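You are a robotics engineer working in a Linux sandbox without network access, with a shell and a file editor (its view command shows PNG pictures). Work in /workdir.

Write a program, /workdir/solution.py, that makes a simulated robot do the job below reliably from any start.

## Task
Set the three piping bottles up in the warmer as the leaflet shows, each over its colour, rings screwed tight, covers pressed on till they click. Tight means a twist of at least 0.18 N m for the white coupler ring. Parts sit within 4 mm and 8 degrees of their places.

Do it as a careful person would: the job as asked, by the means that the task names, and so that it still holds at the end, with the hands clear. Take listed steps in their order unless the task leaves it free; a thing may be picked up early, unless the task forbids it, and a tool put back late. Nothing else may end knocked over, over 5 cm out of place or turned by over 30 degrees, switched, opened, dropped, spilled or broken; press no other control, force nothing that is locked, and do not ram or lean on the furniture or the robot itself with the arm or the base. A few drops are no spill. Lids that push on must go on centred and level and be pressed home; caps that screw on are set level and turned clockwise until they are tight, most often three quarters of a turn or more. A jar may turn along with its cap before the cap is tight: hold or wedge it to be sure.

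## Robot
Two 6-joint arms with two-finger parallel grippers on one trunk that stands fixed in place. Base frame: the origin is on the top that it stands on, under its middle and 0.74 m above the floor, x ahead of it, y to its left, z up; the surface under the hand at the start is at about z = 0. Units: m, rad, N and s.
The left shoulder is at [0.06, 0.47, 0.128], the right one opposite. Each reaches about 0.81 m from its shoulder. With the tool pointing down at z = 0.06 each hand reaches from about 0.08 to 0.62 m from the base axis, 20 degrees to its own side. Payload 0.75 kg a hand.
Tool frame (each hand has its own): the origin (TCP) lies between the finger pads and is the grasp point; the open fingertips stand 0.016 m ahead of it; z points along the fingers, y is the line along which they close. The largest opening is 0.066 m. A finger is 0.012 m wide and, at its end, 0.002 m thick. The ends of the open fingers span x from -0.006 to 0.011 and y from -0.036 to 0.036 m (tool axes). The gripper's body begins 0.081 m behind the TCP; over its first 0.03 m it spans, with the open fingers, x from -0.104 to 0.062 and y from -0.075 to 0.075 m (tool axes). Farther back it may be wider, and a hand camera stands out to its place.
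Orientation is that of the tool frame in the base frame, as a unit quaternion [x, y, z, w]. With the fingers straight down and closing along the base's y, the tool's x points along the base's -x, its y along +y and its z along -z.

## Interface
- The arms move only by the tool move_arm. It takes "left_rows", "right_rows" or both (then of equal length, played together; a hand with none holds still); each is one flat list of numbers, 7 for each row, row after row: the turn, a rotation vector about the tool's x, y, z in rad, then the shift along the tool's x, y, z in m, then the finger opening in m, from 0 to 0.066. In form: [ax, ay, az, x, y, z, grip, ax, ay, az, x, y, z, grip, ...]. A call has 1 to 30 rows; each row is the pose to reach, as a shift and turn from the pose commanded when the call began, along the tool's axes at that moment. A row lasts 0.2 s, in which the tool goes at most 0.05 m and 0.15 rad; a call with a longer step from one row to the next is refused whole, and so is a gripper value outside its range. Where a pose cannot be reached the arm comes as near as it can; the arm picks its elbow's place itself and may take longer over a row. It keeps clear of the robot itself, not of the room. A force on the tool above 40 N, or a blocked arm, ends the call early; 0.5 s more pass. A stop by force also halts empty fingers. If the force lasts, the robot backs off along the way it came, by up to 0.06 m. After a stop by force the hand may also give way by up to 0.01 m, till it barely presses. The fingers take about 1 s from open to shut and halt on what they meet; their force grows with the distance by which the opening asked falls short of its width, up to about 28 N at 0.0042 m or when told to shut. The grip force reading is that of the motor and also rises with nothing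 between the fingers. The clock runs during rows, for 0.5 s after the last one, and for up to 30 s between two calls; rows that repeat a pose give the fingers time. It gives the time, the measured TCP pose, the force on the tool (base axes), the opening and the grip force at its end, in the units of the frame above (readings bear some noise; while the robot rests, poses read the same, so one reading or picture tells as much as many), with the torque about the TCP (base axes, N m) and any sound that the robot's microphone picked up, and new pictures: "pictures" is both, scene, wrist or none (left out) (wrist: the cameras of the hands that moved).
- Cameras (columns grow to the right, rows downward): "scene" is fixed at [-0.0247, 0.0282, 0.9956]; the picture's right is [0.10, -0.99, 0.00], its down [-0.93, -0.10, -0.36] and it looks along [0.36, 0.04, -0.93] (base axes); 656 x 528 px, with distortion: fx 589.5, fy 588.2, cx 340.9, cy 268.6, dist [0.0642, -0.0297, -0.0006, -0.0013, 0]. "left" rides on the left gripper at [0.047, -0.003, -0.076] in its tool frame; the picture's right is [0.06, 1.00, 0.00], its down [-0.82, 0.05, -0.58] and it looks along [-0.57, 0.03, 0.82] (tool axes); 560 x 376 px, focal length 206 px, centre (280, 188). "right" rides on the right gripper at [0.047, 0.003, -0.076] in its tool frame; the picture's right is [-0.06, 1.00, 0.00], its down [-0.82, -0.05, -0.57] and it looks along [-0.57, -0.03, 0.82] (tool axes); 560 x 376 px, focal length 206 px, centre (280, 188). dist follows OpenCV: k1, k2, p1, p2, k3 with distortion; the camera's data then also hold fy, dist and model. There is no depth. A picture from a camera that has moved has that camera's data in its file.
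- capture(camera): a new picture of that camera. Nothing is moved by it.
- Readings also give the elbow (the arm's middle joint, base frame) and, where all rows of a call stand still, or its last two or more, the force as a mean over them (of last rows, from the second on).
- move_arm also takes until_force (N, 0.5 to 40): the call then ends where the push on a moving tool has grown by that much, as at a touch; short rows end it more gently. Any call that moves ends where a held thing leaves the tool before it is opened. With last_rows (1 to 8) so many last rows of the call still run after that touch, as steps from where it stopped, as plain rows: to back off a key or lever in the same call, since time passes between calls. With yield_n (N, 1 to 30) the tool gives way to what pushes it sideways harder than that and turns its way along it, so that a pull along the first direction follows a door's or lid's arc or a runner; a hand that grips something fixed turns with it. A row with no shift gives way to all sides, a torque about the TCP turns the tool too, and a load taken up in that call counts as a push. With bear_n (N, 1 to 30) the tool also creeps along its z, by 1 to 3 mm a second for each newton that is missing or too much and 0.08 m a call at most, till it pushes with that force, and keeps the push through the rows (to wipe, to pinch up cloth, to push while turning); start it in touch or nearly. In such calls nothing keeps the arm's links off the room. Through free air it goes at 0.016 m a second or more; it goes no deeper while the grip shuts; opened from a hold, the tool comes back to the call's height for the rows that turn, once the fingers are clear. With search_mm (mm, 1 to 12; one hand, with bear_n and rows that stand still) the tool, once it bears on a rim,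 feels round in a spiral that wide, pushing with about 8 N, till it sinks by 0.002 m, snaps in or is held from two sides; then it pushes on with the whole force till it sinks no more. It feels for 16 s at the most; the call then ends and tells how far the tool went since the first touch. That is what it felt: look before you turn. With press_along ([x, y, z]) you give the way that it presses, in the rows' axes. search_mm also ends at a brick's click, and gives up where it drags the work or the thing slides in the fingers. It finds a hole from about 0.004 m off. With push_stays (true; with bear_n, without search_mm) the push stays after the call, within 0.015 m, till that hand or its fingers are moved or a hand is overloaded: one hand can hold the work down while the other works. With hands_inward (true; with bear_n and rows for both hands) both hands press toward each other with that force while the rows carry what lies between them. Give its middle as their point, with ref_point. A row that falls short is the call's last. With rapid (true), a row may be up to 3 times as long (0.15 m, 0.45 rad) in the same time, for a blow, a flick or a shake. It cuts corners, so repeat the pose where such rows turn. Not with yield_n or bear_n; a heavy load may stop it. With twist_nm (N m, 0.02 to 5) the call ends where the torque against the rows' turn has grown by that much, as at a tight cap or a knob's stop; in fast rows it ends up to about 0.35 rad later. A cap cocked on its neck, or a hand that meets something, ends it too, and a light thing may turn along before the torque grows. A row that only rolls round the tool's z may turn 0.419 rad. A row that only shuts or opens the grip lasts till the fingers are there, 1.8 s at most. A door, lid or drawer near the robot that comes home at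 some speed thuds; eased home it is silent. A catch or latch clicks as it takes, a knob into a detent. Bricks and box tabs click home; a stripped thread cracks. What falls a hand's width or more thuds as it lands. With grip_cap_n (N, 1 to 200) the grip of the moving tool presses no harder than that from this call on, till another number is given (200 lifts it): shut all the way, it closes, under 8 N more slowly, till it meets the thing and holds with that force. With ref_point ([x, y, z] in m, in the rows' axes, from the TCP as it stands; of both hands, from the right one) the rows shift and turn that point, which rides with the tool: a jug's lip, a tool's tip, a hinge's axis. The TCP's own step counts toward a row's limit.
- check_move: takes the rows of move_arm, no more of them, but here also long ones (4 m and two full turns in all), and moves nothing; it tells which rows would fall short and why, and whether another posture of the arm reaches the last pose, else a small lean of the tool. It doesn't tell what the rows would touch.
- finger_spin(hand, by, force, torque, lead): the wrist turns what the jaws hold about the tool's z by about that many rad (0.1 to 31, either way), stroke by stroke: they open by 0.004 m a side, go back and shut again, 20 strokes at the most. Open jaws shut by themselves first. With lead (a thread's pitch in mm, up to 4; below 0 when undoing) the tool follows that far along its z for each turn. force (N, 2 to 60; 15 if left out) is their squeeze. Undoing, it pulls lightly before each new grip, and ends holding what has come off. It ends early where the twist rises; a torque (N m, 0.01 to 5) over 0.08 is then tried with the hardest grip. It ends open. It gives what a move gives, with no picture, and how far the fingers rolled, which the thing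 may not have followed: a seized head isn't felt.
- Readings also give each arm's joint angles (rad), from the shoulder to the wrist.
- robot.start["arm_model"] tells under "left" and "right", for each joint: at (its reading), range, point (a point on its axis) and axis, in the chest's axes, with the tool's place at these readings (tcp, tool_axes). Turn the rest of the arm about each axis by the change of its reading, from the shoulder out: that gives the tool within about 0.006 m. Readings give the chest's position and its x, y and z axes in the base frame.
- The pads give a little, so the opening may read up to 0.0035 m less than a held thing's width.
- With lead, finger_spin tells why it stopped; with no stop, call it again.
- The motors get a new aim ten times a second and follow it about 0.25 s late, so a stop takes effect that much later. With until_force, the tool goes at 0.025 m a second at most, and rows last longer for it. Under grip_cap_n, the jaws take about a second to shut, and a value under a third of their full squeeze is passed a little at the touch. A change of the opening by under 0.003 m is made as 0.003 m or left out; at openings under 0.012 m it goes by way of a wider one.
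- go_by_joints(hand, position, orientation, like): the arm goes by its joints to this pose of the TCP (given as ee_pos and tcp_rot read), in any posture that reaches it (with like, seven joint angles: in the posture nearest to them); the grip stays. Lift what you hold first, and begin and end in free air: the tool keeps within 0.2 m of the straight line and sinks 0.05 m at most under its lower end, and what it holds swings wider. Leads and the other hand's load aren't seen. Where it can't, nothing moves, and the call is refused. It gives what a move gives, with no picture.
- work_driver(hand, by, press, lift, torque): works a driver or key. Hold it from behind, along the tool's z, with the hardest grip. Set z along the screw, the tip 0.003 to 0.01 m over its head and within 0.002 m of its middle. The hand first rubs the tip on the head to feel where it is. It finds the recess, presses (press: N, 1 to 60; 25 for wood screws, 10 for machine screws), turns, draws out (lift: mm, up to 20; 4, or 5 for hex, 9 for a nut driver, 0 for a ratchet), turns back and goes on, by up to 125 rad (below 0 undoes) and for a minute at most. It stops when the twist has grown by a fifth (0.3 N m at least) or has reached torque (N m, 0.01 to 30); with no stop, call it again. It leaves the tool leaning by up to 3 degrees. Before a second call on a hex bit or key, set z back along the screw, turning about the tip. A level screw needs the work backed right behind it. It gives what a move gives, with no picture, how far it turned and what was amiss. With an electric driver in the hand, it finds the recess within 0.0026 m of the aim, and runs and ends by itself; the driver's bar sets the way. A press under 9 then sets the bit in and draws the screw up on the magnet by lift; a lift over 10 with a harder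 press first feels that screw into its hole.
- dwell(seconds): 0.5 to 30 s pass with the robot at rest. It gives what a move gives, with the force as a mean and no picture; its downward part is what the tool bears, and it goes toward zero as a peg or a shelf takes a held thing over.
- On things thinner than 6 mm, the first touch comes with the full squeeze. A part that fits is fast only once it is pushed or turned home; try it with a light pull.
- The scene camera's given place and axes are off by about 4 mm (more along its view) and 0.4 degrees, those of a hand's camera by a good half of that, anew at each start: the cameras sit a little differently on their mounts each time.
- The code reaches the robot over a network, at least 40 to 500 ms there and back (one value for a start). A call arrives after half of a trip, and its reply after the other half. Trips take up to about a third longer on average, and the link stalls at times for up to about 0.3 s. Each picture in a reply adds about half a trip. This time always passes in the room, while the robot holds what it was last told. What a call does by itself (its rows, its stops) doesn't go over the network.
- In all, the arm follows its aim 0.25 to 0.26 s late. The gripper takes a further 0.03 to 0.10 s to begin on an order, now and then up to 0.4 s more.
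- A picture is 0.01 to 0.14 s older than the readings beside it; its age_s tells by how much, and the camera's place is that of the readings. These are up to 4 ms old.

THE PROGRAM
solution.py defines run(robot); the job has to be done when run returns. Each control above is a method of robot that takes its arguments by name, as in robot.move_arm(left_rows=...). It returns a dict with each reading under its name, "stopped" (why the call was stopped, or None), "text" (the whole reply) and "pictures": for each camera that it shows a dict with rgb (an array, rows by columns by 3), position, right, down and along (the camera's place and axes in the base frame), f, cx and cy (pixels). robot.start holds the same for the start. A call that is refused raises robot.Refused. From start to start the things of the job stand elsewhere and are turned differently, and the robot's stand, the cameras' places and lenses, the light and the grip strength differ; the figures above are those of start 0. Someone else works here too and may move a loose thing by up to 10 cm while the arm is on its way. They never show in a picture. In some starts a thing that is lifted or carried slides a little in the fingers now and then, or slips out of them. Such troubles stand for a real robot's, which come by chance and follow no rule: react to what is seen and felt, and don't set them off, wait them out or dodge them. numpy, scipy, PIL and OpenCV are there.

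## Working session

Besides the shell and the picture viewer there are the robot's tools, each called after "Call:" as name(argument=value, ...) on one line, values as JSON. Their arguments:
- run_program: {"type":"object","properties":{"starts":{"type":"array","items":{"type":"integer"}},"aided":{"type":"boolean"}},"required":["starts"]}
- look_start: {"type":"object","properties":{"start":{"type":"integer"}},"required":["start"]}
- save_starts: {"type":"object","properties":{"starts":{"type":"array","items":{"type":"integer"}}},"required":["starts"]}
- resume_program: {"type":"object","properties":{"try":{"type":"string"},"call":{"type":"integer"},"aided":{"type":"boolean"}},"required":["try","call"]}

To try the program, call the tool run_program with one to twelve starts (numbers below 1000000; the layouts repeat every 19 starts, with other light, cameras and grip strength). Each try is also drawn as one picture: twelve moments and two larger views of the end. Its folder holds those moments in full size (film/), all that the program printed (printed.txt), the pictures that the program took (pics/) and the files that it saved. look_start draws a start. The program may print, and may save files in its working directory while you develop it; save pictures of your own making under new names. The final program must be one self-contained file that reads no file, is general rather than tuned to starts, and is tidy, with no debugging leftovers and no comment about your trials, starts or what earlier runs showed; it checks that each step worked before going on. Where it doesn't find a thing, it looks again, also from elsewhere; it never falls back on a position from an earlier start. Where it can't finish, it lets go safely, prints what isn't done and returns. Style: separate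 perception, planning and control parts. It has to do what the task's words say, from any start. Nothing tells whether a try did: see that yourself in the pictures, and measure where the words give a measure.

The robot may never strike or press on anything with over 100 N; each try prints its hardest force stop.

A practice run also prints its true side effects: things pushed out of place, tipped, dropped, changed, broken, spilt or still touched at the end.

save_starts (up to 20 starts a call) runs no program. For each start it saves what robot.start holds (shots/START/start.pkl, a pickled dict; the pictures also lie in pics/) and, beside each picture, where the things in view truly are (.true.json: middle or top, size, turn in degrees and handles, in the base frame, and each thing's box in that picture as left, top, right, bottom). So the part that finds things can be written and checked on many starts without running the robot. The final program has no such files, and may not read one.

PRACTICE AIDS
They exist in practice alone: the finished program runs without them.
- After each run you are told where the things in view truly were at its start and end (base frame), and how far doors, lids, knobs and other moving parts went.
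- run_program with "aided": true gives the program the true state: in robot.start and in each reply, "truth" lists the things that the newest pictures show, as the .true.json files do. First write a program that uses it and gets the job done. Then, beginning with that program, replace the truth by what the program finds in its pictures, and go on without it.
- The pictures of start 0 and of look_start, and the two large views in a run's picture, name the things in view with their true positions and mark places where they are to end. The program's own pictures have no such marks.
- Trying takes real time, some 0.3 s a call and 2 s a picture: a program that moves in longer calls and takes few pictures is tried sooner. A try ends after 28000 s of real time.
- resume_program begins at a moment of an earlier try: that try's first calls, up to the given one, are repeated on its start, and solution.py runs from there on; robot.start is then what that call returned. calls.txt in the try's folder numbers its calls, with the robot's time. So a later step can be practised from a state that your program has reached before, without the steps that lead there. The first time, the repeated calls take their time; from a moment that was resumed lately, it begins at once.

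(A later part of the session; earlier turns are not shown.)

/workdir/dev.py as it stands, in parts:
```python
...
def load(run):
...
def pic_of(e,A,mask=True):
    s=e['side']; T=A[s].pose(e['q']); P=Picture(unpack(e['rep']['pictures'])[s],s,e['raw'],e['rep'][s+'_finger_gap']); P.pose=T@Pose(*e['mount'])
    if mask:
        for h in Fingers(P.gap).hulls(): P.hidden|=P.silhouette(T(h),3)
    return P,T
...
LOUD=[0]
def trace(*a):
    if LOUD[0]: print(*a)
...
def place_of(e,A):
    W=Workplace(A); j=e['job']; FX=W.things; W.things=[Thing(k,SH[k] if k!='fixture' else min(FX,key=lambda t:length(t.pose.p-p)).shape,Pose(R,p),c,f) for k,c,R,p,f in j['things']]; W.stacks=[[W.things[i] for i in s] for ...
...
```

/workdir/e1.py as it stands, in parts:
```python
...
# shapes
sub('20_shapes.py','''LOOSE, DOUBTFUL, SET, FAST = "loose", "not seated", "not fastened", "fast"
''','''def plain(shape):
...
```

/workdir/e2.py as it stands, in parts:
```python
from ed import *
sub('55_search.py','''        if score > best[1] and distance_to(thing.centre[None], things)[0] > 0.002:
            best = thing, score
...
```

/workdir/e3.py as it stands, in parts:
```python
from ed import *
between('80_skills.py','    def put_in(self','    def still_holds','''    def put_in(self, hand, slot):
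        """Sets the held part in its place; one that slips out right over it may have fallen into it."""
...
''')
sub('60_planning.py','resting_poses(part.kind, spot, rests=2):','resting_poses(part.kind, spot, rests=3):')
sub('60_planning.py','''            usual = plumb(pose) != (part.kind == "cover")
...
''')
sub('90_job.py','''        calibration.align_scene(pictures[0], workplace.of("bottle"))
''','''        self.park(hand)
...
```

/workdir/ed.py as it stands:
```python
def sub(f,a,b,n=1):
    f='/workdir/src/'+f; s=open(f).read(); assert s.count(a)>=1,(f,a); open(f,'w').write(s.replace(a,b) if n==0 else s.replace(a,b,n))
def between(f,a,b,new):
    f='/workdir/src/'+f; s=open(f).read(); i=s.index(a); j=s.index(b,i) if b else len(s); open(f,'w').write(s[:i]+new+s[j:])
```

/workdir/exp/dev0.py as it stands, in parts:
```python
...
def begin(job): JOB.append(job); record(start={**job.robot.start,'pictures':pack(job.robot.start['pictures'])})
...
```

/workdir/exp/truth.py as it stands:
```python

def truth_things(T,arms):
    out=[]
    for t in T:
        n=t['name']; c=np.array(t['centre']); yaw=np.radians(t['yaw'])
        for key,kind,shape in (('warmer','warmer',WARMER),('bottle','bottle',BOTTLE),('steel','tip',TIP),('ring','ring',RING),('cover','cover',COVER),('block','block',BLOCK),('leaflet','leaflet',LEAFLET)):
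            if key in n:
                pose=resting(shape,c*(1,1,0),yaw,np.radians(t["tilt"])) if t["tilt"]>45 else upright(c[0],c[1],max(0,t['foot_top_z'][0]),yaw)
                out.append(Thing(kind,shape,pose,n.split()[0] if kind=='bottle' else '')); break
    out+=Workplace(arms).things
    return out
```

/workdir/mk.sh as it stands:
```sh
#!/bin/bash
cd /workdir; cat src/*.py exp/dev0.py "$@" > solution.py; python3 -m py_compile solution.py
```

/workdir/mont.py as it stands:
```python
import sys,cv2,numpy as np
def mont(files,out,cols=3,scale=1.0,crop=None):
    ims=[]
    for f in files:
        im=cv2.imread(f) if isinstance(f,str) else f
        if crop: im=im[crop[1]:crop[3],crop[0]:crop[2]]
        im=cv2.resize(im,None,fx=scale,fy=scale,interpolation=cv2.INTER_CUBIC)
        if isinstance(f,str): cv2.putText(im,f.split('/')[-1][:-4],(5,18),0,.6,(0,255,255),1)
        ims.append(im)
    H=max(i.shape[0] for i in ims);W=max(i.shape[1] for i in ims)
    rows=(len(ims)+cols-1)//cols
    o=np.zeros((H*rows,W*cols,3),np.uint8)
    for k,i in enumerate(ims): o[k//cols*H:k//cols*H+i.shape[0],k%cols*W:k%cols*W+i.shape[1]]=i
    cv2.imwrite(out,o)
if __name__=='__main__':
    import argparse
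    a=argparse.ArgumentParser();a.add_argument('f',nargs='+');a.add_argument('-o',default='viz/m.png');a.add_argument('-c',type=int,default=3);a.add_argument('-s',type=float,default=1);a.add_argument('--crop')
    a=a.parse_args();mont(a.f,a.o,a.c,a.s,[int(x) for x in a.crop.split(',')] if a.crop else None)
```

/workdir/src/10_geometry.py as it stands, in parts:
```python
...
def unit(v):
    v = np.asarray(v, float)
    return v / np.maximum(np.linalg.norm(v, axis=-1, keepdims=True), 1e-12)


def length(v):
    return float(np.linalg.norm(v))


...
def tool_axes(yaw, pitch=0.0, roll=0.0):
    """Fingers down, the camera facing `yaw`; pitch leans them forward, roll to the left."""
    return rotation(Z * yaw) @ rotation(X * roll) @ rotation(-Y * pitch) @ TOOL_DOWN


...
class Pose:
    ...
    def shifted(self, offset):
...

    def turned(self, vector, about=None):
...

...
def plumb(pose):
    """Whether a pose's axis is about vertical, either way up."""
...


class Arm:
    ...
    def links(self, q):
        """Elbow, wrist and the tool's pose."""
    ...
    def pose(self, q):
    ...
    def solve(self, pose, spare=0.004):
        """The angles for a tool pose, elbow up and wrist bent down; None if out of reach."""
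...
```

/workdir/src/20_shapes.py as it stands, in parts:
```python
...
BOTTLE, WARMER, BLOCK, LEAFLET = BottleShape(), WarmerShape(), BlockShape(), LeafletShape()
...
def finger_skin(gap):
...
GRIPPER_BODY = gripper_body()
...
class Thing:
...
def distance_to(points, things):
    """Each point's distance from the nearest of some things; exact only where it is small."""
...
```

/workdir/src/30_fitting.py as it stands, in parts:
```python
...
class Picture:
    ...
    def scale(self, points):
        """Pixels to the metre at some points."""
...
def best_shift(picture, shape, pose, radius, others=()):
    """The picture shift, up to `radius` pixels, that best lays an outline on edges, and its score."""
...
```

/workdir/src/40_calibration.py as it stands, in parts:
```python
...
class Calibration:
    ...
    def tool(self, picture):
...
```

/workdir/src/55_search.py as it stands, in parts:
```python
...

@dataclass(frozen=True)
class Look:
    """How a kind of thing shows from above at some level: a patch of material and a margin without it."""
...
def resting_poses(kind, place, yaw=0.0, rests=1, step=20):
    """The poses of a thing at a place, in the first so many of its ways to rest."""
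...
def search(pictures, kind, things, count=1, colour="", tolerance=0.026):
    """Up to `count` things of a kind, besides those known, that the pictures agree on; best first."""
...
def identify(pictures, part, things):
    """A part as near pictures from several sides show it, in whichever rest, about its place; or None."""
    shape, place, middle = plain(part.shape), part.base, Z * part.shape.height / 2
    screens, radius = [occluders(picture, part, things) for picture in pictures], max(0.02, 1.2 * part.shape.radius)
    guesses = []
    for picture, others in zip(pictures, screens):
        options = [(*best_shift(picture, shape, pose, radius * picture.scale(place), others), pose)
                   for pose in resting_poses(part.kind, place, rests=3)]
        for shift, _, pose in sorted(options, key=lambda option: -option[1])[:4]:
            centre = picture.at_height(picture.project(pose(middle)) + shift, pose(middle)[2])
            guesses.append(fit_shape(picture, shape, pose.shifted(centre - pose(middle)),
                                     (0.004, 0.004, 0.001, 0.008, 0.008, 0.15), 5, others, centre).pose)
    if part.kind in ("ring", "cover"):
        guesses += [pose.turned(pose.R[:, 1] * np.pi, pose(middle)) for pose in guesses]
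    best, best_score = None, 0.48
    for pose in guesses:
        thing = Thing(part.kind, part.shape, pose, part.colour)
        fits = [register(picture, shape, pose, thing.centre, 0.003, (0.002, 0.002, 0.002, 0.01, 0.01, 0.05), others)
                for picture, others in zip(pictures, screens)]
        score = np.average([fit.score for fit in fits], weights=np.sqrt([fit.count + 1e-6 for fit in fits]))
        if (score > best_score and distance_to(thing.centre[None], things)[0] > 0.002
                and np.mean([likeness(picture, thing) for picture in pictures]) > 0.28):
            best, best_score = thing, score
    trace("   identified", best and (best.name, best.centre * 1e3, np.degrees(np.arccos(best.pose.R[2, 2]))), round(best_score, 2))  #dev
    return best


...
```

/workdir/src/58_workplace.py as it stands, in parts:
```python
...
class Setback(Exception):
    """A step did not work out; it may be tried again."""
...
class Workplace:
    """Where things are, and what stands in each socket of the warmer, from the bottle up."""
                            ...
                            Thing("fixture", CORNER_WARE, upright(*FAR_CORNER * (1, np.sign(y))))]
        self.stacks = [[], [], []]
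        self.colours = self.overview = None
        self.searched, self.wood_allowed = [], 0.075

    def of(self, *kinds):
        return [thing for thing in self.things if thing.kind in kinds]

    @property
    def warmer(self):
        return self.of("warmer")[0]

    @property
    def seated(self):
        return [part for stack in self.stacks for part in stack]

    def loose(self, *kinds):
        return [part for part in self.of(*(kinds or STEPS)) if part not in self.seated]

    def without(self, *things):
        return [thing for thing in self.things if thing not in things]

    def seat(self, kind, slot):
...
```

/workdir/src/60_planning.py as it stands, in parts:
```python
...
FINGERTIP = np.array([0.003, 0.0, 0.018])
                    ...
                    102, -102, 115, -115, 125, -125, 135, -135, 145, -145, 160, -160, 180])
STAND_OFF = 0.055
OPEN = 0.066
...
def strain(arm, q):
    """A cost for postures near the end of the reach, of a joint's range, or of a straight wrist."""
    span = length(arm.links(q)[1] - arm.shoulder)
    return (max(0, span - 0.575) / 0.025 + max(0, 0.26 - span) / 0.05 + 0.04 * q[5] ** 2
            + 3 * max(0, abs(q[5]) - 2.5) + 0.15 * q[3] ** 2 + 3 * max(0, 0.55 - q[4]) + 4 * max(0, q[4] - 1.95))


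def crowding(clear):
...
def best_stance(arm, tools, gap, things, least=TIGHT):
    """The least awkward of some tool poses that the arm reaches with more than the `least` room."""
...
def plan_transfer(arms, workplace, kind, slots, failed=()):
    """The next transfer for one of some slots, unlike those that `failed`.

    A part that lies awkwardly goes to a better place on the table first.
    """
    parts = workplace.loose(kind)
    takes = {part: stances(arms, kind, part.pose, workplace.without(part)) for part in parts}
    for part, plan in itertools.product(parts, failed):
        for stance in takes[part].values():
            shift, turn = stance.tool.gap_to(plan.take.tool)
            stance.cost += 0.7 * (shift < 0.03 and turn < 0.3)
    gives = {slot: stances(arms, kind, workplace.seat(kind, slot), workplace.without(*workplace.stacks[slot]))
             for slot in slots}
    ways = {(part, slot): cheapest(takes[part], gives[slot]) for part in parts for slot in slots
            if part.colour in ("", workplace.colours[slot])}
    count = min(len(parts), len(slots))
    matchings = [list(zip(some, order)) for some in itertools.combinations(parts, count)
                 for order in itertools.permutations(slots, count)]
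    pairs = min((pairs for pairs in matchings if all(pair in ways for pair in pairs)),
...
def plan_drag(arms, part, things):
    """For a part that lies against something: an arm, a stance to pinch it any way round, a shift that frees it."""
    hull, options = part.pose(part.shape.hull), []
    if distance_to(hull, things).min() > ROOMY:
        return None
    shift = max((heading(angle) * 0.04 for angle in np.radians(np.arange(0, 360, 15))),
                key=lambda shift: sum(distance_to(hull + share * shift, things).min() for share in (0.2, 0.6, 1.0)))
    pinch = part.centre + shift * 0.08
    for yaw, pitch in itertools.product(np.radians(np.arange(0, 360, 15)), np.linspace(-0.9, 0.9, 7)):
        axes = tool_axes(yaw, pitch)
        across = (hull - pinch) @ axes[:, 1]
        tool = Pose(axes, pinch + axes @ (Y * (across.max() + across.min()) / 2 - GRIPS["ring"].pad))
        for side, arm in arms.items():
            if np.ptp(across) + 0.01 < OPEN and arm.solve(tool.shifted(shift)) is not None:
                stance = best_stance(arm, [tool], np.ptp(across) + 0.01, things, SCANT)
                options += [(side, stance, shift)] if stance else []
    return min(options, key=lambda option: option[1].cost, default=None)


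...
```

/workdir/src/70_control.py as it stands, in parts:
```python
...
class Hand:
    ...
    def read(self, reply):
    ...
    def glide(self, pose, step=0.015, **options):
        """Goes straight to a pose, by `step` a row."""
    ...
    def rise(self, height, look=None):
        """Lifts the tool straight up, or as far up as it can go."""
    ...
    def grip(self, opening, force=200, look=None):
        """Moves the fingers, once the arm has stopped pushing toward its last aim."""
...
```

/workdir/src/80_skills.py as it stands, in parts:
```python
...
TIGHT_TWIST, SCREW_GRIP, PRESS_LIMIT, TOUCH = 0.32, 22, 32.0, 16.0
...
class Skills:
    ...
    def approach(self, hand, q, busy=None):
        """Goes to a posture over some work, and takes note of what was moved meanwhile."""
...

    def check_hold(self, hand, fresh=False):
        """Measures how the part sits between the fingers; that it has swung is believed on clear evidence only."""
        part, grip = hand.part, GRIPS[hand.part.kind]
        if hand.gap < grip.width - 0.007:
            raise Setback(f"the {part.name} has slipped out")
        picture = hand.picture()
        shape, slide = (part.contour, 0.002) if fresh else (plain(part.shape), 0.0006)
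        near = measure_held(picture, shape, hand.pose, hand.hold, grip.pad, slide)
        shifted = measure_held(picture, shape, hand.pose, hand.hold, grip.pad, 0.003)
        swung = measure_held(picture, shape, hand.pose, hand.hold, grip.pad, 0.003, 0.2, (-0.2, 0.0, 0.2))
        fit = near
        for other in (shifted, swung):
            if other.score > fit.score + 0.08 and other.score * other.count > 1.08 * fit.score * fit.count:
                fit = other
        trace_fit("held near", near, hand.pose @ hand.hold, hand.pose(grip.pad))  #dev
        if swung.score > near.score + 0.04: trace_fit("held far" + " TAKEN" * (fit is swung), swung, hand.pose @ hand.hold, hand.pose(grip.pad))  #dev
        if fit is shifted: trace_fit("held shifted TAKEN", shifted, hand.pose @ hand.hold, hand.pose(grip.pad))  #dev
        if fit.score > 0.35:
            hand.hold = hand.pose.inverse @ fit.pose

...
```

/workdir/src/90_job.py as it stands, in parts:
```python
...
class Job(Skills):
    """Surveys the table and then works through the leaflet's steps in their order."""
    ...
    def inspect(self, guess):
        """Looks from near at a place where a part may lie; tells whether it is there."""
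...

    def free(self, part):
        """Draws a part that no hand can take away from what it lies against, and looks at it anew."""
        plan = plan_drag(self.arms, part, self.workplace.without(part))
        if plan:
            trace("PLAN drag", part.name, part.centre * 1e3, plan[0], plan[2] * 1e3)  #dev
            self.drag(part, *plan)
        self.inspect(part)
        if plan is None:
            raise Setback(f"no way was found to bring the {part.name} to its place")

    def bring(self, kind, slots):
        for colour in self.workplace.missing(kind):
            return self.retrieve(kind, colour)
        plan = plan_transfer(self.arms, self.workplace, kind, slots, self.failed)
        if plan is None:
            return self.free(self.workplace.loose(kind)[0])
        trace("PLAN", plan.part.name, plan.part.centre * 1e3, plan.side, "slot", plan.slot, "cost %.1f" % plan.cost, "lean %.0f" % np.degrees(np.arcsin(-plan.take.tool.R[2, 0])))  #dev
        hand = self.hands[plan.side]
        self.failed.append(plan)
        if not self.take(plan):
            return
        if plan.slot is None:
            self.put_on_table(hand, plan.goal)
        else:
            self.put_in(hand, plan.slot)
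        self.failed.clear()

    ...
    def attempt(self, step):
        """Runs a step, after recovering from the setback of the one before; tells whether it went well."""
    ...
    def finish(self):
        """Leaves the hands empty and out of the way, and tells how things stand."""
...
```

```bash
cd /workdir && python3 t_b2.py 2>&1 | cut -c1-200 | tail -52; python3 t_sc.py | cut -c1-220
```

```text
11 right hand would fall short: row #, #, #, # (row #: joint # at its end (# is at the shoulder); short by # m and # rad; another posture of the arm reaches the last pose)
9 left hand would fall short: row # (row #: the arm would meet the robot's body; short by # m and # rad; no clear posture reaches the last pose from here)
5 right hand would fall short: row # (row #: the arm would meet the robot's body; short by # m and # rad; no clear posture reaches the last pose from here)
4 right hand would fall short: row #, #, #, #, # (row #: joint # at its end (# is at the shoulder); short by # m and # rad; another posture of the arm reaches the last pose)
left hand would fall short: row 10 (row 10: the arm would meet the robot's body; short by 0.02 m and 0.0 rad; no clear posture reaches the last pose from here; it does with the tool turned by [-0.035,
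foot 58 post 58 span 288 [-0.67  0.01  2.35 -0.19  1.53 -0.2 ] [ 148. -588.   70.] short by 0.01
foot 45 post 60 span 261 [ 0.62 -0.19  2.45 -0.15  1.39 -0.24] [190. 526.  70.] short by 0.026
foot 41 post 44 span 282 [-1.45  0.06  2.37 -0.16  1.58 -0.13] [ 44. 344.  70.] short by 0.01
foot 37 post 47 span 277 [-0.85  0.03  2.39  0.1   1.57  0.09] [153. 395.  70.] short by 0.025
foot 32 post 42 span 193 [ 1.79 -0.19  2.69 -0.62  0.92 -0.79] [ 118. -304.   20.] short by 0.017
foot 31 post 60 span 190 [-0.19 -0.27  2.7  -0.51  0.84  2.1 ] [205. 368.  20.] short by 0.005
foot 31 post 60 span 190 [ 0.66 -0.3   2.7  -0.43  0.79  1.89] [231. 529.  20.] short by 0.013
foot 29 post 52 span 187 [-0.89 -0.15  2.71 -0.74  0.95  2.45] [ 64. 292.  20.] short by 0.013
foot 29 post 54 span 179 [-0.61 -0.19  2.74  0.83  0.85 -2.31] [254. 470.  20.] short by 0.01
foot 28 post 42 span 207 [ 1.95 -0.15  2.64 -0.53  0.99 -0.67] [  83. -302.   20.] short by 0.014
foot 28 post 53 span 183 [ 0.47 -0.27  2.72 -0.62  0.79 -1.1 ] [ 247. -468.   20.] short by 0.006
foot 27 post 60 span 236 [ 1.   -0.32  2.54  0.08  1.36  0.15] [ 110. -362.   70.] short by 0.029
foot 26 post 60 span 246 [ 0.01 -0.17  2.5   0.05  1.47  0.06] [162. 482.  70.] short by 0.004
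foot 24 post 60 span 180 [ 2.19 -0.22  2.74 -0.69  0.9   2.32] [  58. -295.   20.] short by 0.022
foot 23 post 60 span 191 [-0.17 -0.3   2.7   0.34  0.86  1.02] [221. 494.  20.] short by 0.02
foot 23 post 60 span 242 [-0.29 -0.21  2.52 -0.18  1.44 -0.23] [153. 405.  70.] short by 0.03
foot 23 post 60 span 193 [-0.7  -0.27  2.69 -0.38  0.44 -2.33] [220. 294.  20.] short by 0.005
foot 22 post 60 span 231 [-0.64 -0.28  2.56  0.01  1.43  0.01] [138. 413.  70.] short by 0.031
foot 22 post 60 span 205 [-1.05 -0.46  2.65  0.5   1.1   1.13] [ 208. -557.   70.] short by 0.006
foot 20 post 60 span 183 [-0.84 -0.31  2.72 -0.44  0.86 -1.03] [113. 315.  20.] short by 0.021
foot 19 post 30 span 217 [ 1.58 -0.07  2.6  -0.49  1.09 -0.5 ] [ 143. -335.   20.] short by 0.007
foot 18 post 60 span 191 [-0.13 -0.29  2.7   0.36  0.89  0.91] [214. 506.  20.] short by 0.03
foot 18 post 60 span 242 [-0.35 -0.22  2.52 -0.22  1.41 -0.3 ] [ 152. -550.   70.] short by 0.035
foot 17 post 60 span 182 [-0.52 -0.29  2.73  0.5   0.89 -2.22] [221. 464.  20.] short by 0.033
foot 16 post 60 span 230 [-0.28 -0.35  2.56  0.12  1.35  0.22] [176. 460.  70.] short by 0.031
foot 16 post 16 span 198 [ 0.19 -0.06  2.67 -0.73  1.04 -0.54] [ 212. -558.   20.] short by 0.025
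foot 15 post 40 span 231 [-0.83 -0.07  2.56  0.34  1.11  0.42] [ 199. -534.   20.] short by 0.028
foot 15 post 60 span 244 [ 1.71 -0.2   2.51 -0.34  1.38 -0.44] [ 108. -338.   70.] short by 0.004
foot 15 post 60 span 195 [ 0.48 -0.44  2.68 -0.6   1.15  2.17] [ 225. -500.   70.] short by 0.004
foot 15 post 39 span 191 [ 1.03 -0.19  2.7   0.56  0.99  0.67] [  52. -312.   20.] short by 0.023
foot 14 post 60 span 177 [ 1.1  -0.34  2.75 -0.5   0.73 -1.4 ] [ 194. -347.   20.] short by 0.015
foot 13 post 38 span 174 [-0.19 -0.24  2.75  1.03  0.48  1.36] [ 299. -435.   20.] short by 0.007
foot 13 post 47 span 213 [ 0.55 -0.14  2.62  0.4   1.04  0.56] [144. 600.  20.] short by 0.038
foot 13 post 60 span 179 [-0.36 -0.25  2.74  0.58  0.94 -2.37] [213. 507.  20.] short by 0.033
foot 12 post 12 span 488 [ 1.53  0.67  1.46 -0.85  1.09 -1.25] [213.  28.  20.] short by 0.012
foot 11 post 60 span 206 [ 0.22 -0.21  2.64  0.34  0.97  0.66] [191. 556.  20.] short by 0.038
foot 10 post 60 span 179 [ 0.62 -0.39  2.74 -0.17  0.84  1.95] [195. 536.  20.] short by 0.048
foot 9 post 60 span 176 [ 1.72 -0.4   2.75 -0.23  0.84  1.93] [  72. -322.   20.] short by 0.044
foot 8 post 60 span 232 [-0.74 -0.27  2.55  0.21  1.4   0.29] [165. 430.  70.] short by 0.03
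foot 8 post 60 span 191 [-1.18 -0.27  2.7   0.37  0.95 -2.38] [167. 366.  20.] short by 0.041
[ 0.42  0.1   2.34  0.43  1.12 -2.58] left hand would fall short: row 7, 8, 9, 10 (row 7: joint 6 at its end (1 is at the shoulder); short by 0.012 
[ 0.54 -0.43  2.37 -0.01  1.2  -2.15] left hand would fall short: row 7, 8, 9, 10 (row 7: joint 6 at its end (1 is at the shoulder); short by 0.009 
[-1.31 -0.29  2.67  0.14  0.61  2.58] left hand would fall short: row 7, 8, 9, 10 (row 7: joint 6 at its end (1 is at the shoulder); short by 0.003 
[-1.8  -0.96  2.65  0.22  1.31  2.14] left hand would fall short: row 7, 8, 9, 10 (row 7: joint 6 at its end (1 is at the shoulder); short by 0.005 
[-1.51  0.28  1.8   0.39  0.76  2.22] left hand would fall short: row 7, 8, 9, 10 (row 7: joint 6 at its end (1 is at the shoulder); short by 0.007 
[-1.5   0.21  1.67 -0.04  1.32  2.51] left hand would fall short: row 7, 8, 9, 10 (row 7: joint 6 at its end (1 is at the shoulder); short by 0.006 
0.17 8/19  0.18 4/13  0.19 12/32  0.20 6/40  0.21 3/43  0.22 1/47  0.23 10/65  0.24 6/59  0.25 0/55  0.26 1/37  0.27 1/41  0.28 2/44  0.29 0/31  0.30 0/26  0.31 0/28  0.32 0/29  0.33 0/31  0.34 0/18  
021_start87 1
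   141 grip<screw<advance [311.  14. 116.] room 60 post 60 span 552 q [-1.07  0.61  1.04  0.    1.49  0.52] | (row 1: the arm can't take that pose from this posture; short by 0.0 m and 0.052 rad)
023_start120 3
   336 go<look_from<retri [-83. 526. 121.] room 60 post 60 span 301 q [ 2.33 -0.09  2.3   0.34  1.71 -2.34] | (row 17: the arm would meet the robot's body; short by 0.01 m and 0.0 rad)
   338 go<look_from<retri [-49. 380. 105.] room 55 post 60 span 271 q [-1.87 -0.12  2.41 -0.4   1.63  2.34] | (row 9: the arm would meet the robot's body; short by 0.019 m and 0.0 rad)
   355 go<look_from<retri [-79. 491. 120.] room 53 post 60 span 275 q [ 2.42 -0.18  2.4   0.4   1.68 -2.28] | (row 17: the arm would meet the robot's body; short by 0.012 m and 0.0 rad)
024_start128 5
   435 descend<close_in<t [ 198. -403.   39.] room 8 post 60 span 214 q [ 0.62 -0.33  2.62 -0.15  1.03 -0.53] | (row 1: the arm would meet the robot's body; short by 0.003 m and 0.0 rad)
   436 descend<close_in<t [ 198. -402.   38.] room 9 post 60 span 214 q [ 0.61 -0.32  2.62 -0.14  1.03 -0.53] | (row 2: the arm would meet the robot's body; short by 0.004 m and 0.0 rad)
   437 descend<close_in<t [ 198. -401.   37.] room 10 post 60 span 214 q [ 0.62 -0.32  2.62 -0.14  1.02 -0.52] | (row 2: the arm would meet the robot's body; short by 0.004 m and 0.0 rad)
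   438 descend<close_in<t [ 198. -402.   36.] room 9 post 60 span 213 q [ 0.61 -0.32  2.62 -0.14  1.02 -0.54] | (row 2: the arm would meet the robot's body; short by 0.005 m and 0.0 rad)
025_start131 6
   91 descend<close_in<t [184. 360.  96.] room 33 post 60 span 254 q [-1.12 -0.38  2.47  0.33  1.33  0.76] | (row 4: the arm would meet the robot's body; short by 0.006 m and 0.0 rad)
   93 descend<close_in<t [182. 362.  96.] room 32 post 60 span 253 q [-1.12 -0.38  2.47  0.33  1.34  0.75] | (row 2: the arm would meet the robot's body; short by 0.003 m and 0.0 rad)
   95 descend<close_in<t [181. 361.  96.] room 32 post 60 span 253 q [-1.12 -0.38  2.47  0.32  1.34  0.76] | (row 3: the arm would meet the robot's body; short by 0.01 m and 0.0 rad)
025_start135 30
   447 descend<close_in<t [ 144. -325.   34.] room 28 post 43 span 216 q [ 0.45 -0.14  2.61  0.55  1.12  0.61] | (row 1: the arm would meet the robot's body; short by 0.008 m and 0.017 rad)
   508 descend<close_in<t [ 150. -326.   33.] room 29 post 42 span 219 q [ 0.43 -0.12  2.6   0.55  1.11  0.6 ] | (row 1: the arm would meet the robot's body; short by 0.004 m and 0.0 rad)
   532 descend<close_in<t [ 148. -326.   27.] room 29 post 36 span 217 q [ 0.44 -0.1   2.61  0.55  1.09  0.58] | (row 2: the arm would meet the robot's body; short by 0.008 m and 0.017 rad)
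```

```bash
cd /workdir && cat > t_b3.py <<'EOF'
from dev import *
import re
D=pickle.load(open('runs/026_start138/body.pkl','rb')); L,A=load('026_start138'); FX=Workplace(A).things
def seg(P,a,b):
    t=np.clip((P-a)@(b-a)/((b-a)@(b-a)),0,1); return np.linalg.norm(P-a-t[:,None]*(b-a),axis=1)
rows=[]
for s,q,t in D:
    if 'at its end' in t and 'body' not in t: continue
    a=A[s]; el,w,T=a.links(q); B=T(GRIPPER_BODY); F=T(finger_skin(.05))
    m=re.search(r'row (\d+): the arm would meet',t)
    rows.append((int('body' in t),seg(B,a.shoulder,el).min(),seg(F,a.shoulder,el).min(),seg(B,a.shoulder*(1,1,0),a.shoulder).min(),seg(F,a.shoulder*(1,1,0),a.shoulder).min(),length(w-a.shoulder),q[2],int(m.group(1)) if m else 0,*q[3:],T.p[2]))
R=np.array(rows); bad=R[:,0]==1; print(len(R),bad.sum())
for k,n in enumerate(['body-upper','finger-upper','body-foot','finger-foot','span','q2'],1):
    v=R[:,k]*(-1 if n=='q2' else 1); th=np.percentile(v[bad],[50,75,90,100]); print(n,[(round(t,3),int((v[~bad]<t).sum())) for t in th])
print(R[bad][np.argsort(-R[bad][:,5])][:45,1:]*[1e3,1e3,1e3,1e3,1e3,1,1,1,1,1,1e3])
EOF
python3 t_b3.py | cut -c1-150
```

```text
865 55
body-upper [(np.float64(0.084), 62), (np.float64(0.095), 107), (np.float64(0.101), 142), (np.float64(0.272), 772)]
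finger-upper [(np.float64(0.105), 60), (np.float64(0.117), 90), (np.float64(0.127), 124), (np.float64(0.33), 771)]
body-foot [(np.float64(0.086), 44), (np.float64(0.096), 95), (np.float64(0.111), 174), (np.float64(0.41), 743)]
finger-foot [(np.float64(0.1), 46), (np.float64(0.11), 71), (np.float64(0.113), 82), (np.float64(0.442), 743)]
span [(np.float64(0.206), 51), (np.float64(0.233), 169), (np.float64(0.246), 235), (np.float64(0.488), 728)]
q2 [(np.float64(-2.645), 51), (np.float64(-2.549), 169), (np.float64(-2.501), 235), (np.float64(-1.463), 728)]
[[272.01 330.37 410.32 442.06 488.4    1.46  10.    -0.85   1.09  -1.25  20.  ]
 [125.8  133.87 143.93 118.65 287.99   2.35  10.    -0.19   1.53  -0.2   70.  ]
 [122.41 117.66 142.87 100.35 282.11   2.37  10.    -0.16   1.58  -0.13  70.  ]
 [121.64 114.52 140.82  96.41 277.01   2.39  10.     0.1    1.57   0.09  70.  ]
 [109.53 125.89 118.06 115.55 260.57   2.45  10.    -0.15   1.39  -0.24  70.  ]
 [ 97.44 127.42  98.87 111.54 246.35   2.5   10.     0.31   1.22   0.28  20.  ]
 [101.6  105.37 111.72  84.69 246.08   2.5    9.     0.05   1.47   0.06  70.  ]
 [ 80.22 102.77  91.42 102.58 244.34   2.51  10.    -0.34   1.38  -0.44  70.  ]
 [ 94.57  86.38 109.65  61.14 243.09   2.51   9.    -0.06   1.56  -0.05  70.  ]
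 [ 83.54  98.61  93.35  91.46 241.94   2.52  10.    -0.22   1.41  -0.3   70.  ]
 [ 88.5   98.57  98.35  84.39 241.66   2.52  10.    -0.18   1.44  -0.23  70.  ]
 [ 74.16  96.45  83.61  96.27 236.8    2.53  10.     0.31   1.35   0.46  70.  ]
 [ 95.97 110.45 100.58  98.59 235.94   2.54  10.     0.08   1.36   0.15  70.  ]
 [ 83.92 115.56  85.3  103.73 233.52   2.55  10.     0.47   1.24   0.31  20.  ]
 [ 76.01  89.08  85.12  82.04 232.2    2.55  10.     0.21   1.4    0.29  70.  ]
 [ 69.21 100.25  82.74 100.19 231.21   2.55  10.     0.34   1.28  -2.52  70.  ]
 [ 65.94  86.13  81.13  85.43 231.14   2.56  10.    -0.42   1.45  -0.37  70.  ]
 [ 90.83 102.83  97.56  83.74 231.04   2.56  10.     0.01   1.43   0.01  70.  ]
 [ 86.42 120.68  86.24 112.7  230.66   2.56  10.     0.34   1.11   0.42  20.  ]
 [ 86.59 100.71  91.39  92.63 230.46   2.56  10.     0.12   1.35   0.22  70.  ]
 [ 69.44  89.55  77.67  89.36 230.24   2.56  10.     0.25   1.35   0.41  70.  ]
 [ 74.48  95.94  81.76  95.94 227.35   2.57  10.    -0.37   1.28  -0.63  70.  ]
 [ 76.18  88.1   81.17  77.06 218.59   2.6   10.     0.11   1.37   0.2   70.  ]
 [ 84.25 111.61  84.08 107.39 217.28   2.6   10.    -0.49   1.09  -0.5   20.  ]
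 [ 78.34 107.85  77.96 103.98 212.64   2.62  10.     0.4    1.04   0.56  20.  ]
 [ 93.47 114.08  94.51 110.45 207.24   2.64  10.    -0.53   0.99  -0.67  20.  ]
 [ 76.59 105.54  75.88 101.9  206.35   2.64  10.     0.34   0.97   0.66  20.  ]
 [ 68.35  95.91  68.35  95.91 205.77   2.64  10.    -0.14   1.03  -1.85  70.  ]
 [ 87.09 102.05  87.09 102.05 204.6    2.65  10.     0.5    1.1    1.13  70.  ]
 [ 70.01  98.92  69.52  94.91 202.69   2.66  10.    -0.39   1.02  -0.59  20.  ]
 [ 74.61 112.96  72.58 108.37 201.99   2.66  10.     0.13   0.92   0.52  20.  ]
 [ 66.96  98.06  65.83  94.12 198.12   2.67  10.     0.28   0.95   0.67  20.  ]
 [ 95.05 116.47  96.19 111.3  197.8    2.67  10.    -0.73   1.04  -0.54  20.  ]
 [ 69.23  99.33  68.84  94.42 196.59   2.68  10.     0.38   0.98  -2.48  20.  ]
 [ 80.25  95.61  80.24  95.21 195.38   2.68  10.    -0.6    1.15   2.17  70.  ]
 [ 92.49 184.68  87.52 179.53 193.5    2.69  10.    -0.38   0.44  -2.33  20.  ]
 [ 96.81 118.11  96.77 111.87 193.2    2.69  10.    -0.62   0.92  -0.79  20.  ]
 [ 73.82  97.6   73.15  92.91 191.37   2.7   10.     0.37   0.95  -2.38  20.  ]
 [ 88.87 107.13  88.3  103.5  191.16   2.7   10.     0.34   0.86   1.02  20.  ]
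 [ 83.93 102.22  83.66  98.45 190.93   2.7   10.     0.36   0.89   0.91  20.  ]
 [ 82.64 101.64  82.93  97.46 190.82   2.7   10.     0.56   0.99   0.67  20.  ]
 [ 96.65 118.79  96.49 111.69 190.27   2.7   10.    -0.51   0.84   2.1   20.  ]
 [ 96.72 119.76  96.38 111.62 190.23   2.7   10.    -0.43   0.79   1.89  20.  ]
 [ 94.65 118.08  94.13 109.27 186.87   2.71  10.    -0.74   0.95   2.45  20.  ]
 [ 86.21 107.08  85.86 101.12 183.46   2.72  10.    -0.44   0.86  -1.03  20.  ]]
```

```bash
cd /workdir && cat ed.py t_plan.py && python3 - <<'EOF'
from ed import *
sub('20_shapes','''    @property
    def contour(self):''','''    @property
    def on_edge(self):
        """Whether it is a fallen bottle that has come to rest on one of its rounded edges."""
        return self.kind == "bottle" and np.abs(self.pose.R[2]).max() < 0.9

    @property
    def contour(self):''')
EOF
```

```text
def sub(f,a,b,n=1):
    f='/workdir/src/'+f; s=open(f).read(); assert s.count(a)>=1,(f,a); open(f,'w').write(s.replace(a,b) if n==0 else s.replace(a,b,n))
def between(f,a,b,new):
    f='/workdir/src/'+f; s=open(f).read(); i=s.index(a); j=s.index(b,i) if b else len(s); open(f,'w').write(s[:i]+new+s[j:])
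from dev import *
def trace_found(*a): pass
for S in range(int(sys.argv[1]),19,2):
    st,A,T=world(S); W=Workplace(A); W.things=T; W.colours=COLOURS; t0=time.time(); line=''
    Q={s:parked(A[s]) for s in SIDES}
    def go(s,q,gap,part=None,hold=None):
        global line
        for o in SIDES:
            if o!=s and np.abs(Q[o]-parked(A[o])).max()>.1:
                if plan_route(A[o],Q[o],parked(A[o]),.056,W.without(part)) is None: line+='NOPARK '
                Q[o]=parked(A[o])
        if plan_route(A[s],Q[s],q,gap,W.without(part),hold and hold(part.shape.hull)) is None: line+='NOROUTE '
        Q[s]=q
    for kind in STEPS:
        line+='| '
        for _ in range(7):
            slots=[k for k in range(3) if len(W.stacks[k])<=STEPS.index(kind)]
            if not slots or not W.loose(kind): break
            p=plan_transfer(A,W,kind,slots)
            if not p: line+='---- '; break
            go(p.side,p.take.above,GRIPS[kind].opening)
            g=stance_for(A[p.side],kind,p.goal,p.hold,GRIPS[kind].opening,W.without(p.part,*(W.stacks[p.slot] if p.slot is not None else ())))
            go(p.side,g.above,GRIPS[kind].width,p.part,p.hold)
            line+='%s%+d%s:%.1f '%(p.side[0],np.degrees(np.arcsin(-p.take.tool.R[2,0])),'S' if p.slot is None else '',p.cost); p.part.pose=p.goal
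            if p.slot is not None:
                W.stacks[p.slot].append(p.part)
                if kind=='ring':
                    k=plan_stroke(A,p.part,W.without(*W.stacks[p.slot])); line+='(%s%.0f/%.0f) '%(k.side[0],np.degrees(np.arcsin(-k.grasp.R[2,0])),np.degrees(k.span)) if k else '(NOSTROKE) '
                    go(k.side,A[k.side].solve((p.part.pose@k.grasp).shifted(Z*.04)),.056)
                if kind=='cover':
                    k=plan_press(A,p.part,W.without(*W.stacks[p.slot])); line+='(%s%.0f) '%(k[0][0],np.degrees(np.arcsin(-k[1].tool.R[2,0]))) if k else '(NOPRESS) '
                    go(k[0],k[1].above,.036)
    print(S,line if 'NO' in line or '--' in line else 'ok '+str(line.count('S:')),'%.0fs'%(time.time()-t0),flush=True)Traceback (most recent call last):
  File "<stdin>", line 2, in <module>
  File "/workdir/ed.py", line 2, in sub
    f='/workdir/src/'+f; s=open(f).read(); assert s.count(a)>=1,(f,a); open(f,'w').write(s.replace(a,b) if n==0 else s.replace(a,b,n))
                           ~~~~^^^
FileNotFoundError: [Errno 2] No such file or directory: '/workdir/src/20_shapes'
```

```bash
cd /workdir && python3 - <<'EOF'
from ed import *
sub('20_shapes.py','''    @property
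    def contour(self):''','''    @property
    def on_edge(self):
        """Whether it is a fallen bottle that has come to rest on one of its rounded edges."""
        return self.kind == "bottle" and np.abs(self.pose.R[2]).max() < 0.9

    @property
    def contour(self):''')
sub('55_search.py','''    guesses = []
    for picture, others in zip(pictures, screens):
        options = [(*best_shift(picture, shape, pose, radius * picture.scale(place), others), pose)
                   for pose in resting_poses(part.kind, place, rests=3)]
''','''    poses, guesses = resting_poses(part.kind, place, rests=3), []
    if part.kind == "bottle":
        poses += [pose.turned(pose.R[:, 2] * np.pi / 4).shifted(Z * 0.006) for pose in poses if not plumb(pose)]
    for picture, others in zip(pictures, screens):
        options = [(*best_shift(picture, shape, pose, radius * picture.scale(place), others), pose) for pose in poses]
''')
sub('60_planning.py','''@dataclass
class Stroke:''','''def plan_nudge(arms, part, things):
    """For a bottle on its edge: an arm, a stance beside it for the shut fingers, a shift that lays it flat."""
    across, options = unit(np.cross(Z, part.pose.R[:, 2])), []
    for (side, arm), way in itertools.product(arms.items(), (across, -across)):
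        start, shift = part.pose(BOTTLE.centre) - way * 0.05 - Z * 0.005, way * 0.035
        tools = [Pose(axes, start - axes @ FINGERTIP) for axes in itertools.starmap(tool_axes, FINGER_WAYS)]
        tools = [tool for tool in tools if arm.solve(tool.shifted(shift)) is not None]
        stance = best_stance(arm, tools, 0.0, things + [part])
        if stance:
            stance.cost += crowding(distance_to(part.pose(BOTTLE.hull) + shift / 2, things).min())
            options.append((side, stance, shift))
    return min(options, key=lambda option: option[1].cost, default=None)


@dataclass
class Stroke:''')
sub('60_planning.py','''    for yaw, pitch in itertools.product(np.radians(np.arange(0, 360, 15)), np.linspace(-0.9, 0.9, 7)):
        axes = tool_axes(yaw, pitch)
        across''','''    for axes in ANY_WAY_DOWN:
        across''')
sub('60_planning.py','''for axes in itertools.starmap(tool_axes, FINGER_WAYS)]''','''for axes in ANY_WAY_DOWN]''')
sub('60_planning.py','''STAND_OFF = 0.055''','''ANY_WAY_DOWN = [tool_axes(yaw, pitch) for yaw in np.radians(np.arange(0, 360, 15))
                for pitch in np.linspace(-0.9, 0.9, 7)]
STAND_OFF = 0.055''')
sub('60_planning.py','max(0, 0.26 - span) / 0.05','max(0, 0.28 - span) / 0.035')
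sub('60_planning.py','stance.cost += 0.7 * (shift < 0.03 and turn < 0.3)','stance.cost += 1.2 * (shift < 0.03 and turn < 0.45)')
sub('80_skills.py','''    def check_hold(self''','''    def nudge(self, part, side, stance, shift):
        """Pushes a part sideways with the shut fingers."""
        hand = self.hands[side]
        hand.opening = 0.0
        self.approach(hand, stance.above, part)
        with contextlib.suppress(Stopped):
            hand.glide(stance.tool, until_force=TOUCH)
            hand.glide(stance.tool.shifted(shift), until_force=TOUCH)
        part.pose = part.pose.shifted(shift / 2)
        hand.rise(STAND_OFF)

    def check_hold(self''')
between('90_job.py','    def free(self, part):','    def bring(','''    def free(self, part):
        """Shifts a part that no hand can take as it lies, and looks at it anew."""
        planner, skill = (plan_nudge, self.nudge) if part.on_edge else (plan_drag, self.drag)
        plan = planner(self.arms, part, self.workplace.without(part))
        if plan:
            trace("PLAN", skill.__name__, part.name, part.centre * 1e3, plan[0], plan[2] * 1e3)  #dev
            skill(part, *plan)
        self.inspect(part)
        if plan is None:
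            raise Setback(f"no way was found to bring the {part.name} to its place")

''')
sub('90_job.py','''        plan = plan_transfer(self.arms, self.workplace, kind, slots, self.failed)
        if plan is None:
            return self.free(self.workplace.loose(kind)[0])
''','''        for part in self.workplace.loose(kind):
            if part.on_edge:
                return self.free(part)
        plan = plan_transfer(self.arms, self.workplace, kind, slots, self.failed)
        if plan is None:
            return self.free(self.workplace.loose(kind)[0])
''')
EOF
cat > t_e.py <<'EOF'
from dev import *
LOUD[0]=1
for run in ('025_start136','025_start134'):
    L,A=load(run); E=[e for k,e in L.items() if isinstance(k,int)]
    groups=[]; 
    for e in E:
        if e['tag'].startswith('go<look_from<inspect') and e['rep']['pictures']:
            if groups and e['n']-groups[-1][-1]['n']<=1: groups[-1].append(e)
            else: groups.append([e])
    for g in groups[:3]:
        g=g[:3]
        t=[t for e in g for t in e['rep'].get('truth',[]) if 'bottle' in t['name'] and t['tilt']>45][0]
        W=place_of(g[0],A); c=t['name'].split()[0]; others=[x for x in W.things if x.colour!=c]
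        th=identify([pic_of(e,A)[0] for e in g],Thing('bottle',BOTTLE,resting_poses('bottle',np.array(t['centre'])*(1,1,0)+(.005,.005,0))[0],c),others)
        t0=time.time(); p=th and th.on_edge and plan_nudge(A,th,others)
        print(t['centre'],th and th.on_edge,p and (p[0],p[1].cost,p[2]),time.time()-t0)
EOF
python3 t_e.py; (python3 t_plan.py 0 > /tmp/p0 & python3 t_plan.py 1 > /tmp/p1; wait; cat /tmp/p0 /tmp/p1 | tr '\n' ';')
```

```text
   identified ('orange bottle', array([325.8 , 335.84,  26.36]), np.float64(90.20549052939388)) 0.78
[0.332, 0.333, 0.026] True ('left', np.float64(0.2420257847616185), array([ 0.03,  0.01, -0.  ])) 0.3231809139251709
   identified ('orange bottle', array([326.17, 335.42,  26.44]), np.float64(90.11353549262621)) 0.77
[0.332, 0.333, 0.026] True ('left', np.float64(0.24089747027230132), array([ 0.03,  0.01, -0.  ])) 0.23849701881408691
   identified ('orange bottle', array([325.96, 334.6 ,  26.54]), np.float64(90.01734646862484)) 0.79
[0.332, 0.333, 0.026] True ('left', np.float64(0.2497055464566119), array([ 0.03,  0.01, -0.  ])) 0.2637600898742676
   identified ('purple bottle', array([141.08, 106.45,  26.93]), np.float64(89.61544798832075)) 0.86
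[0.137, 0.102, 0.026] True ('left', np.float64(0.2651242541473041), array([-0.03,  0.01, -0.  ])) 0.5630984306335449
   identified ('purple bottle', array([141.04, 105.96,  27.9 ]), np.float64(89.4686982410392)) 0.86
[0.137, 0.102, 0.026] True ('left', np.float64(0.26749796683482846), array([-0.03,  0.01, -0.  ])) 0.5710539817810059
   identified ('purple bottle', array([141.15, 106.26,  27.98]), np.float64(89.54608647250014)) 0.86
[0.137, 0.102, 0.026] True ('left', np.float64(0.26745820827036804), array([-0.03,  0.01, -0.  ])) 0.3565194606781006
0 ok 0 25s;2 ok 1 20s;4 ok 0 24s;6 ok 0 13s;8 ok 2 26s;10 ok 0 16s;12 ok 2 25s;14 ok 1 31s;16 ok 0 18s;18 ok 1 26s;1 ok 1 36s;3 ok 1 32s;5 ok 2 43s;7 ok 2 26s;9 ok 0 26s;11 ok 1 33s;13 ok 1 15s;15 ok 1 32s;17 ok 2 19s;
```

```bash
cd /workdir && sed -n '1,3p;36,48p' runs/025_start136/calls.txt | cut -c1-120; sed -n 55,70p runs/025_start136/log.txt | cut -c1-110;  sed -n '38,48p' runs/025_start134/calls.txt | cut -c1-120; sed -n 58,68p runs/025_start134/log.txt | cut -c1-110; ls exp
```

```text
1 0.9 s move_arm
2 2.1 s move_arm
3 3.0 s move_arm
36 123.3 s move_arm
37 125.0 s move_arm
38 125.8 s move_arm
39 126.6 s move_arm
40 127.4 s move_arm
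41 128.4 s move_arm
42 130.0 s move_arm
43 132.0 s move_arm
44 134.1 s move_arm
45 137.6 s move_arm
46 141.7 s move_arm
47 143.7 s move_arm
48 147.3 s move_arm
31 grip<pick_up<take l t=120 [352.  262.6  67.5] F [-0.9, 1.1, 0.2] Tz -0.02 gap 0.0394   
32 glide<rise<pick_up l t=122 [350.7 263.5 121.8] F [0.7, -0.1, -4.8] Tz 0.05 gap 0.0394   | bottle [356 261 1
   fit held near 0.58 n=224 [0.  0.  0.6] [0.  0.2 0. ]
   hold vs plan [-1.3  0.  -0.1] [ 0. -0. -0.]
DROP orange bottle
33 go<approach<carry l t=125 [350.4 201.  185.9] F [-2.8, 2.2, -0.8] Tz 0.02 gap 0.0 FUMBLED: the held thing l
SETBACK the left arm was stopped: FUMBLED: the held thing left the tool
34 grip<still_holds<clear_hands l t=126 [350.4 201.  185.9] F [-2.2, 1.7, -0.9] Tz -0.02 gap 0.0   
35 grip<still_holds<clear_hands l t=127 [350.7 200.7 185.9] F [-2.5, 1.7, -0.3] Tz -0.01 gap 0.0   
36 grip<clear_hands<recover l t=127 [351.5 201.6 185.9] F [-2.9, 1.7, -0.4] Tz 0.01 gap 0.0   
37 grip<clear_hands<recover l t=128 [352.4 200.8 186.2] F [-0.5, -1.1, 0.1] Tz 0.03 gap 0.0161   
38 glide<rise<clear_hands l t=130 [355.8 201.5 238.5] F [-4.2, 3.7, -2.6] Tz 0.02 gap 0.0161   
39 go<look_from<look_around l t=132 [222.3 120.9 285.9] F [2.6, -1.8, -1.2] Tz 0.06 gap 0.066   
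40 go<look_from<look_around l t=134 [340.  239.4 288.5] F [-5.2, 4.2, -4.1] Tz 0.03 gap 0.066   
41 park<go<look_from l t=138 [163.2 732.2 275.4] F [1.5, 3.9, 1.8] Tz 0.01 gap 0.066   
42 go<look_from<look_around r t=142 [ 221.1 -121.4  276.4] F [-3.6, -4.6, -3.4] Tz -0.06 gap 0.066   
38 145.3 s move_arm
39 146.4 s move_arm
40 147.5 s move_arm
41 148.9 s move_arm
42 150.9 s move_arm
43 153.4 s move_arm
44 155.9 s move_arm
45 159.9 s move_arm
46 164.3 s move_arm
47 166.9 s move_arm
48 170.9 s move_arm
   fit held far TAKEN 0.65 n=224 [ 0.7 -0.3 -4.5] [1.3 0.9 0. ]
   hold vs plan [-0.3  0.4  4.5] [-0.   1.6  0. ]
DROP purple bottle
33 go<approach<carry l t=144 [230.7 107.1 185.1] F [-0.8, 0.7, -0.5] Tz -0.01 gap 0.0 FUMBLED: the held thing 
SETBACK the left arm was stopped: FUMBLED: the held thing left the tool
34 grip<still_holds<clear_hands l t=145 [230.9 106.7 185.1] F [-1.0, 0.8, 0.3] Tz 0.0 gap 0.0   
35 grip<still_holds<clear_hands l t=146 [230.9 106.7 185.1] F [-0.7, 0.4, 0.0] Tz 0.02 gap 0.0   
36 grip<clear_hands<recover l t=148 [230.9 106.7 185.1] F [0.1, 0.2, -0.5] Tz 0.01 gap 0.0   
37 grip<clear_hands<recover l t=149 [230.4 106.5 185.1] F [-1.4, 1.6, -0.9] Tz 0.04 gap 0.0161   
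38 glide<rise<clear_hands l t=151 [232.2 105.9 236.5] F [-2.2, 5.2, -3.9] Tz 0.02 gap 0.0161   
39 go<look_from<look_around l t=153 [219.4 119.4 289.3] F [-0.7, -0.4, -2.9] Tz 0.09 gap 0.0658   
base.py
body.py
ctl0.py
ctl1.py
dev0.py
dragtest.py
drop.py
e1.py
e10.py
e11.py
e12.py
e13.py
e2.py
e3.py
e4.py
e5.py
e6.py
e7.py
e8.py
e9.py
fumble.py
kin.py
sk0.py
trouble.py
truth.py
x.py
```

```bash
cd /workdir && cat > exp/resume.py <<'EOF'

class Resumed:
    def __init__(self, robot, start): self.robot, self.start, self.Refused = robot, start, robot.Refused
    def capture(self, **k): return self.robot.capture(**k)
    def move_arm(self, **k): return self.robot.move_arm(**k)

def run(robot):
    import glob, re
    S = re.search(r'start(\d+)', os.getcwd()).group(1)
    first = pickle.load(open(sorted(glob.glob(f'/workdir/runs/*_start{S}/log.pkl'))[0], 'rb'))['start']
    first['pictures'] = {k: {**v, 'rgb': cv2.imdecode(v['rgb'], 1)} for k, v in first['pictures'].items()}
    job = Job(Resumed(robot, first)); begin(job)
    for h in job.hands.values():
        h.read({**robot.start, 'pictures': {}}); h.command = h.reading; h.grip(OPEN)
    while len(job.workplace.seated) < 3 and max(h.reply['clock'] for h in job.hands.values()) < 800: job.attempt(job.advance)
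    job.finish()
EOF
./mk.sh exp/resume.py
```

```text
(no output)
```

Call:
resume_program(try="025_start136", call=42, aided=true)

```text
start 136: the program ran to its end; ended at 803 s after 222 calls; force stops 0; side effects: none; picture: runs/027_start136/film.png
truly, at the start (base frame, m): melt warmer middle [0.262, 0.115, 0.023], turned 162.0 degrees; orange piping bottle middle [0.358, 0.26, 0.046], turned 154.0 degrees; steel piping tip middle [0.288, -0.315, 0.021], turned -35.0 degrees; green piping bottle middle [0.342, -0.04, 0.046], turned -38.0 degrees; steel piping tip middle [0.516, -0.148, 0.021], turned -45.0 degrees; purple piping bottle middle [0.485, 0.087, 0.046], turned 91.0 degrees; steel piping tip middle [0.403, -0.081, 0.021], turned -6.0 degrees; white coupler ring middle [0.295, -0.246, 0.008], turned -116.0 degrees; black tip cover middle [0.222, -0.152, 0.01], turned -112.0 degrees; white coupler ring middle [0.219, -0.056, 0.008], turned -157.0 degrees; black tip cover middle [0.443, -0.01, 0.01], turned 172.0 degrees; white coupler ring middle [0.076, -0.079, 0.008], turned 68.0 degrees; black tip cover middle [0.32, -0.178, 0.01], turned 32.0 degrees; nozzle block middle [0.41, -0.21, 0.007], turned -90.0 degrees; leaflet middle [0.646, 0.14, 0.133], turned -98.0 degrees
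truly, at the end (base frame, m): melt warmer middle [0.262, 0.115, 0.023], turned 162.0 degrees; orange piping bottle middle [0.334, 0.092, 0.06], turned 72.0 degrees; steel piping tip middle [0.288, -0.315, 0.021], turned -35.0 degrees; green piping bottle middle [0.262, 0.115, 0.06], turned -19.0 degrees; steel piping tip middle [0.516, -0.148, 0.021], turned -45.0 degrees; purple piping bottle middle [0.191, 0.139, 0.06], turned 72.0 degrees; steel piping tip middle [0.403, -0.081, 0.021], turned -6.0 degrees; white coupler ring middle [0.295, -0.246, 0.008], turned -116.0 degrees; black tip cover middle [0.222, -0.152, 0.01], turned -112.0 degrees; white coupler ring middle [0.219, -0.056, 0.008], turned -157.0 degrees; black tip cover middle [0.443, -0.01, 0.01], turned 172.0 degrees; white coupler ring middle [0.076, -0.079, 0.008], turned 68.0 degrees; black tip cover middle [0.32, -0.178, 0.01], turned 32.0 degrees
Not done: the tip at the orange place is not set; the ring at the orange place is not set; the cover at the orange place is not set; the tip at the green place is not set; the ring at the green place is not set; the cover at the green place is not set; the tip at the purple place is not set; the ring at the purple place is not set; the cover at the purple place is not set
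```

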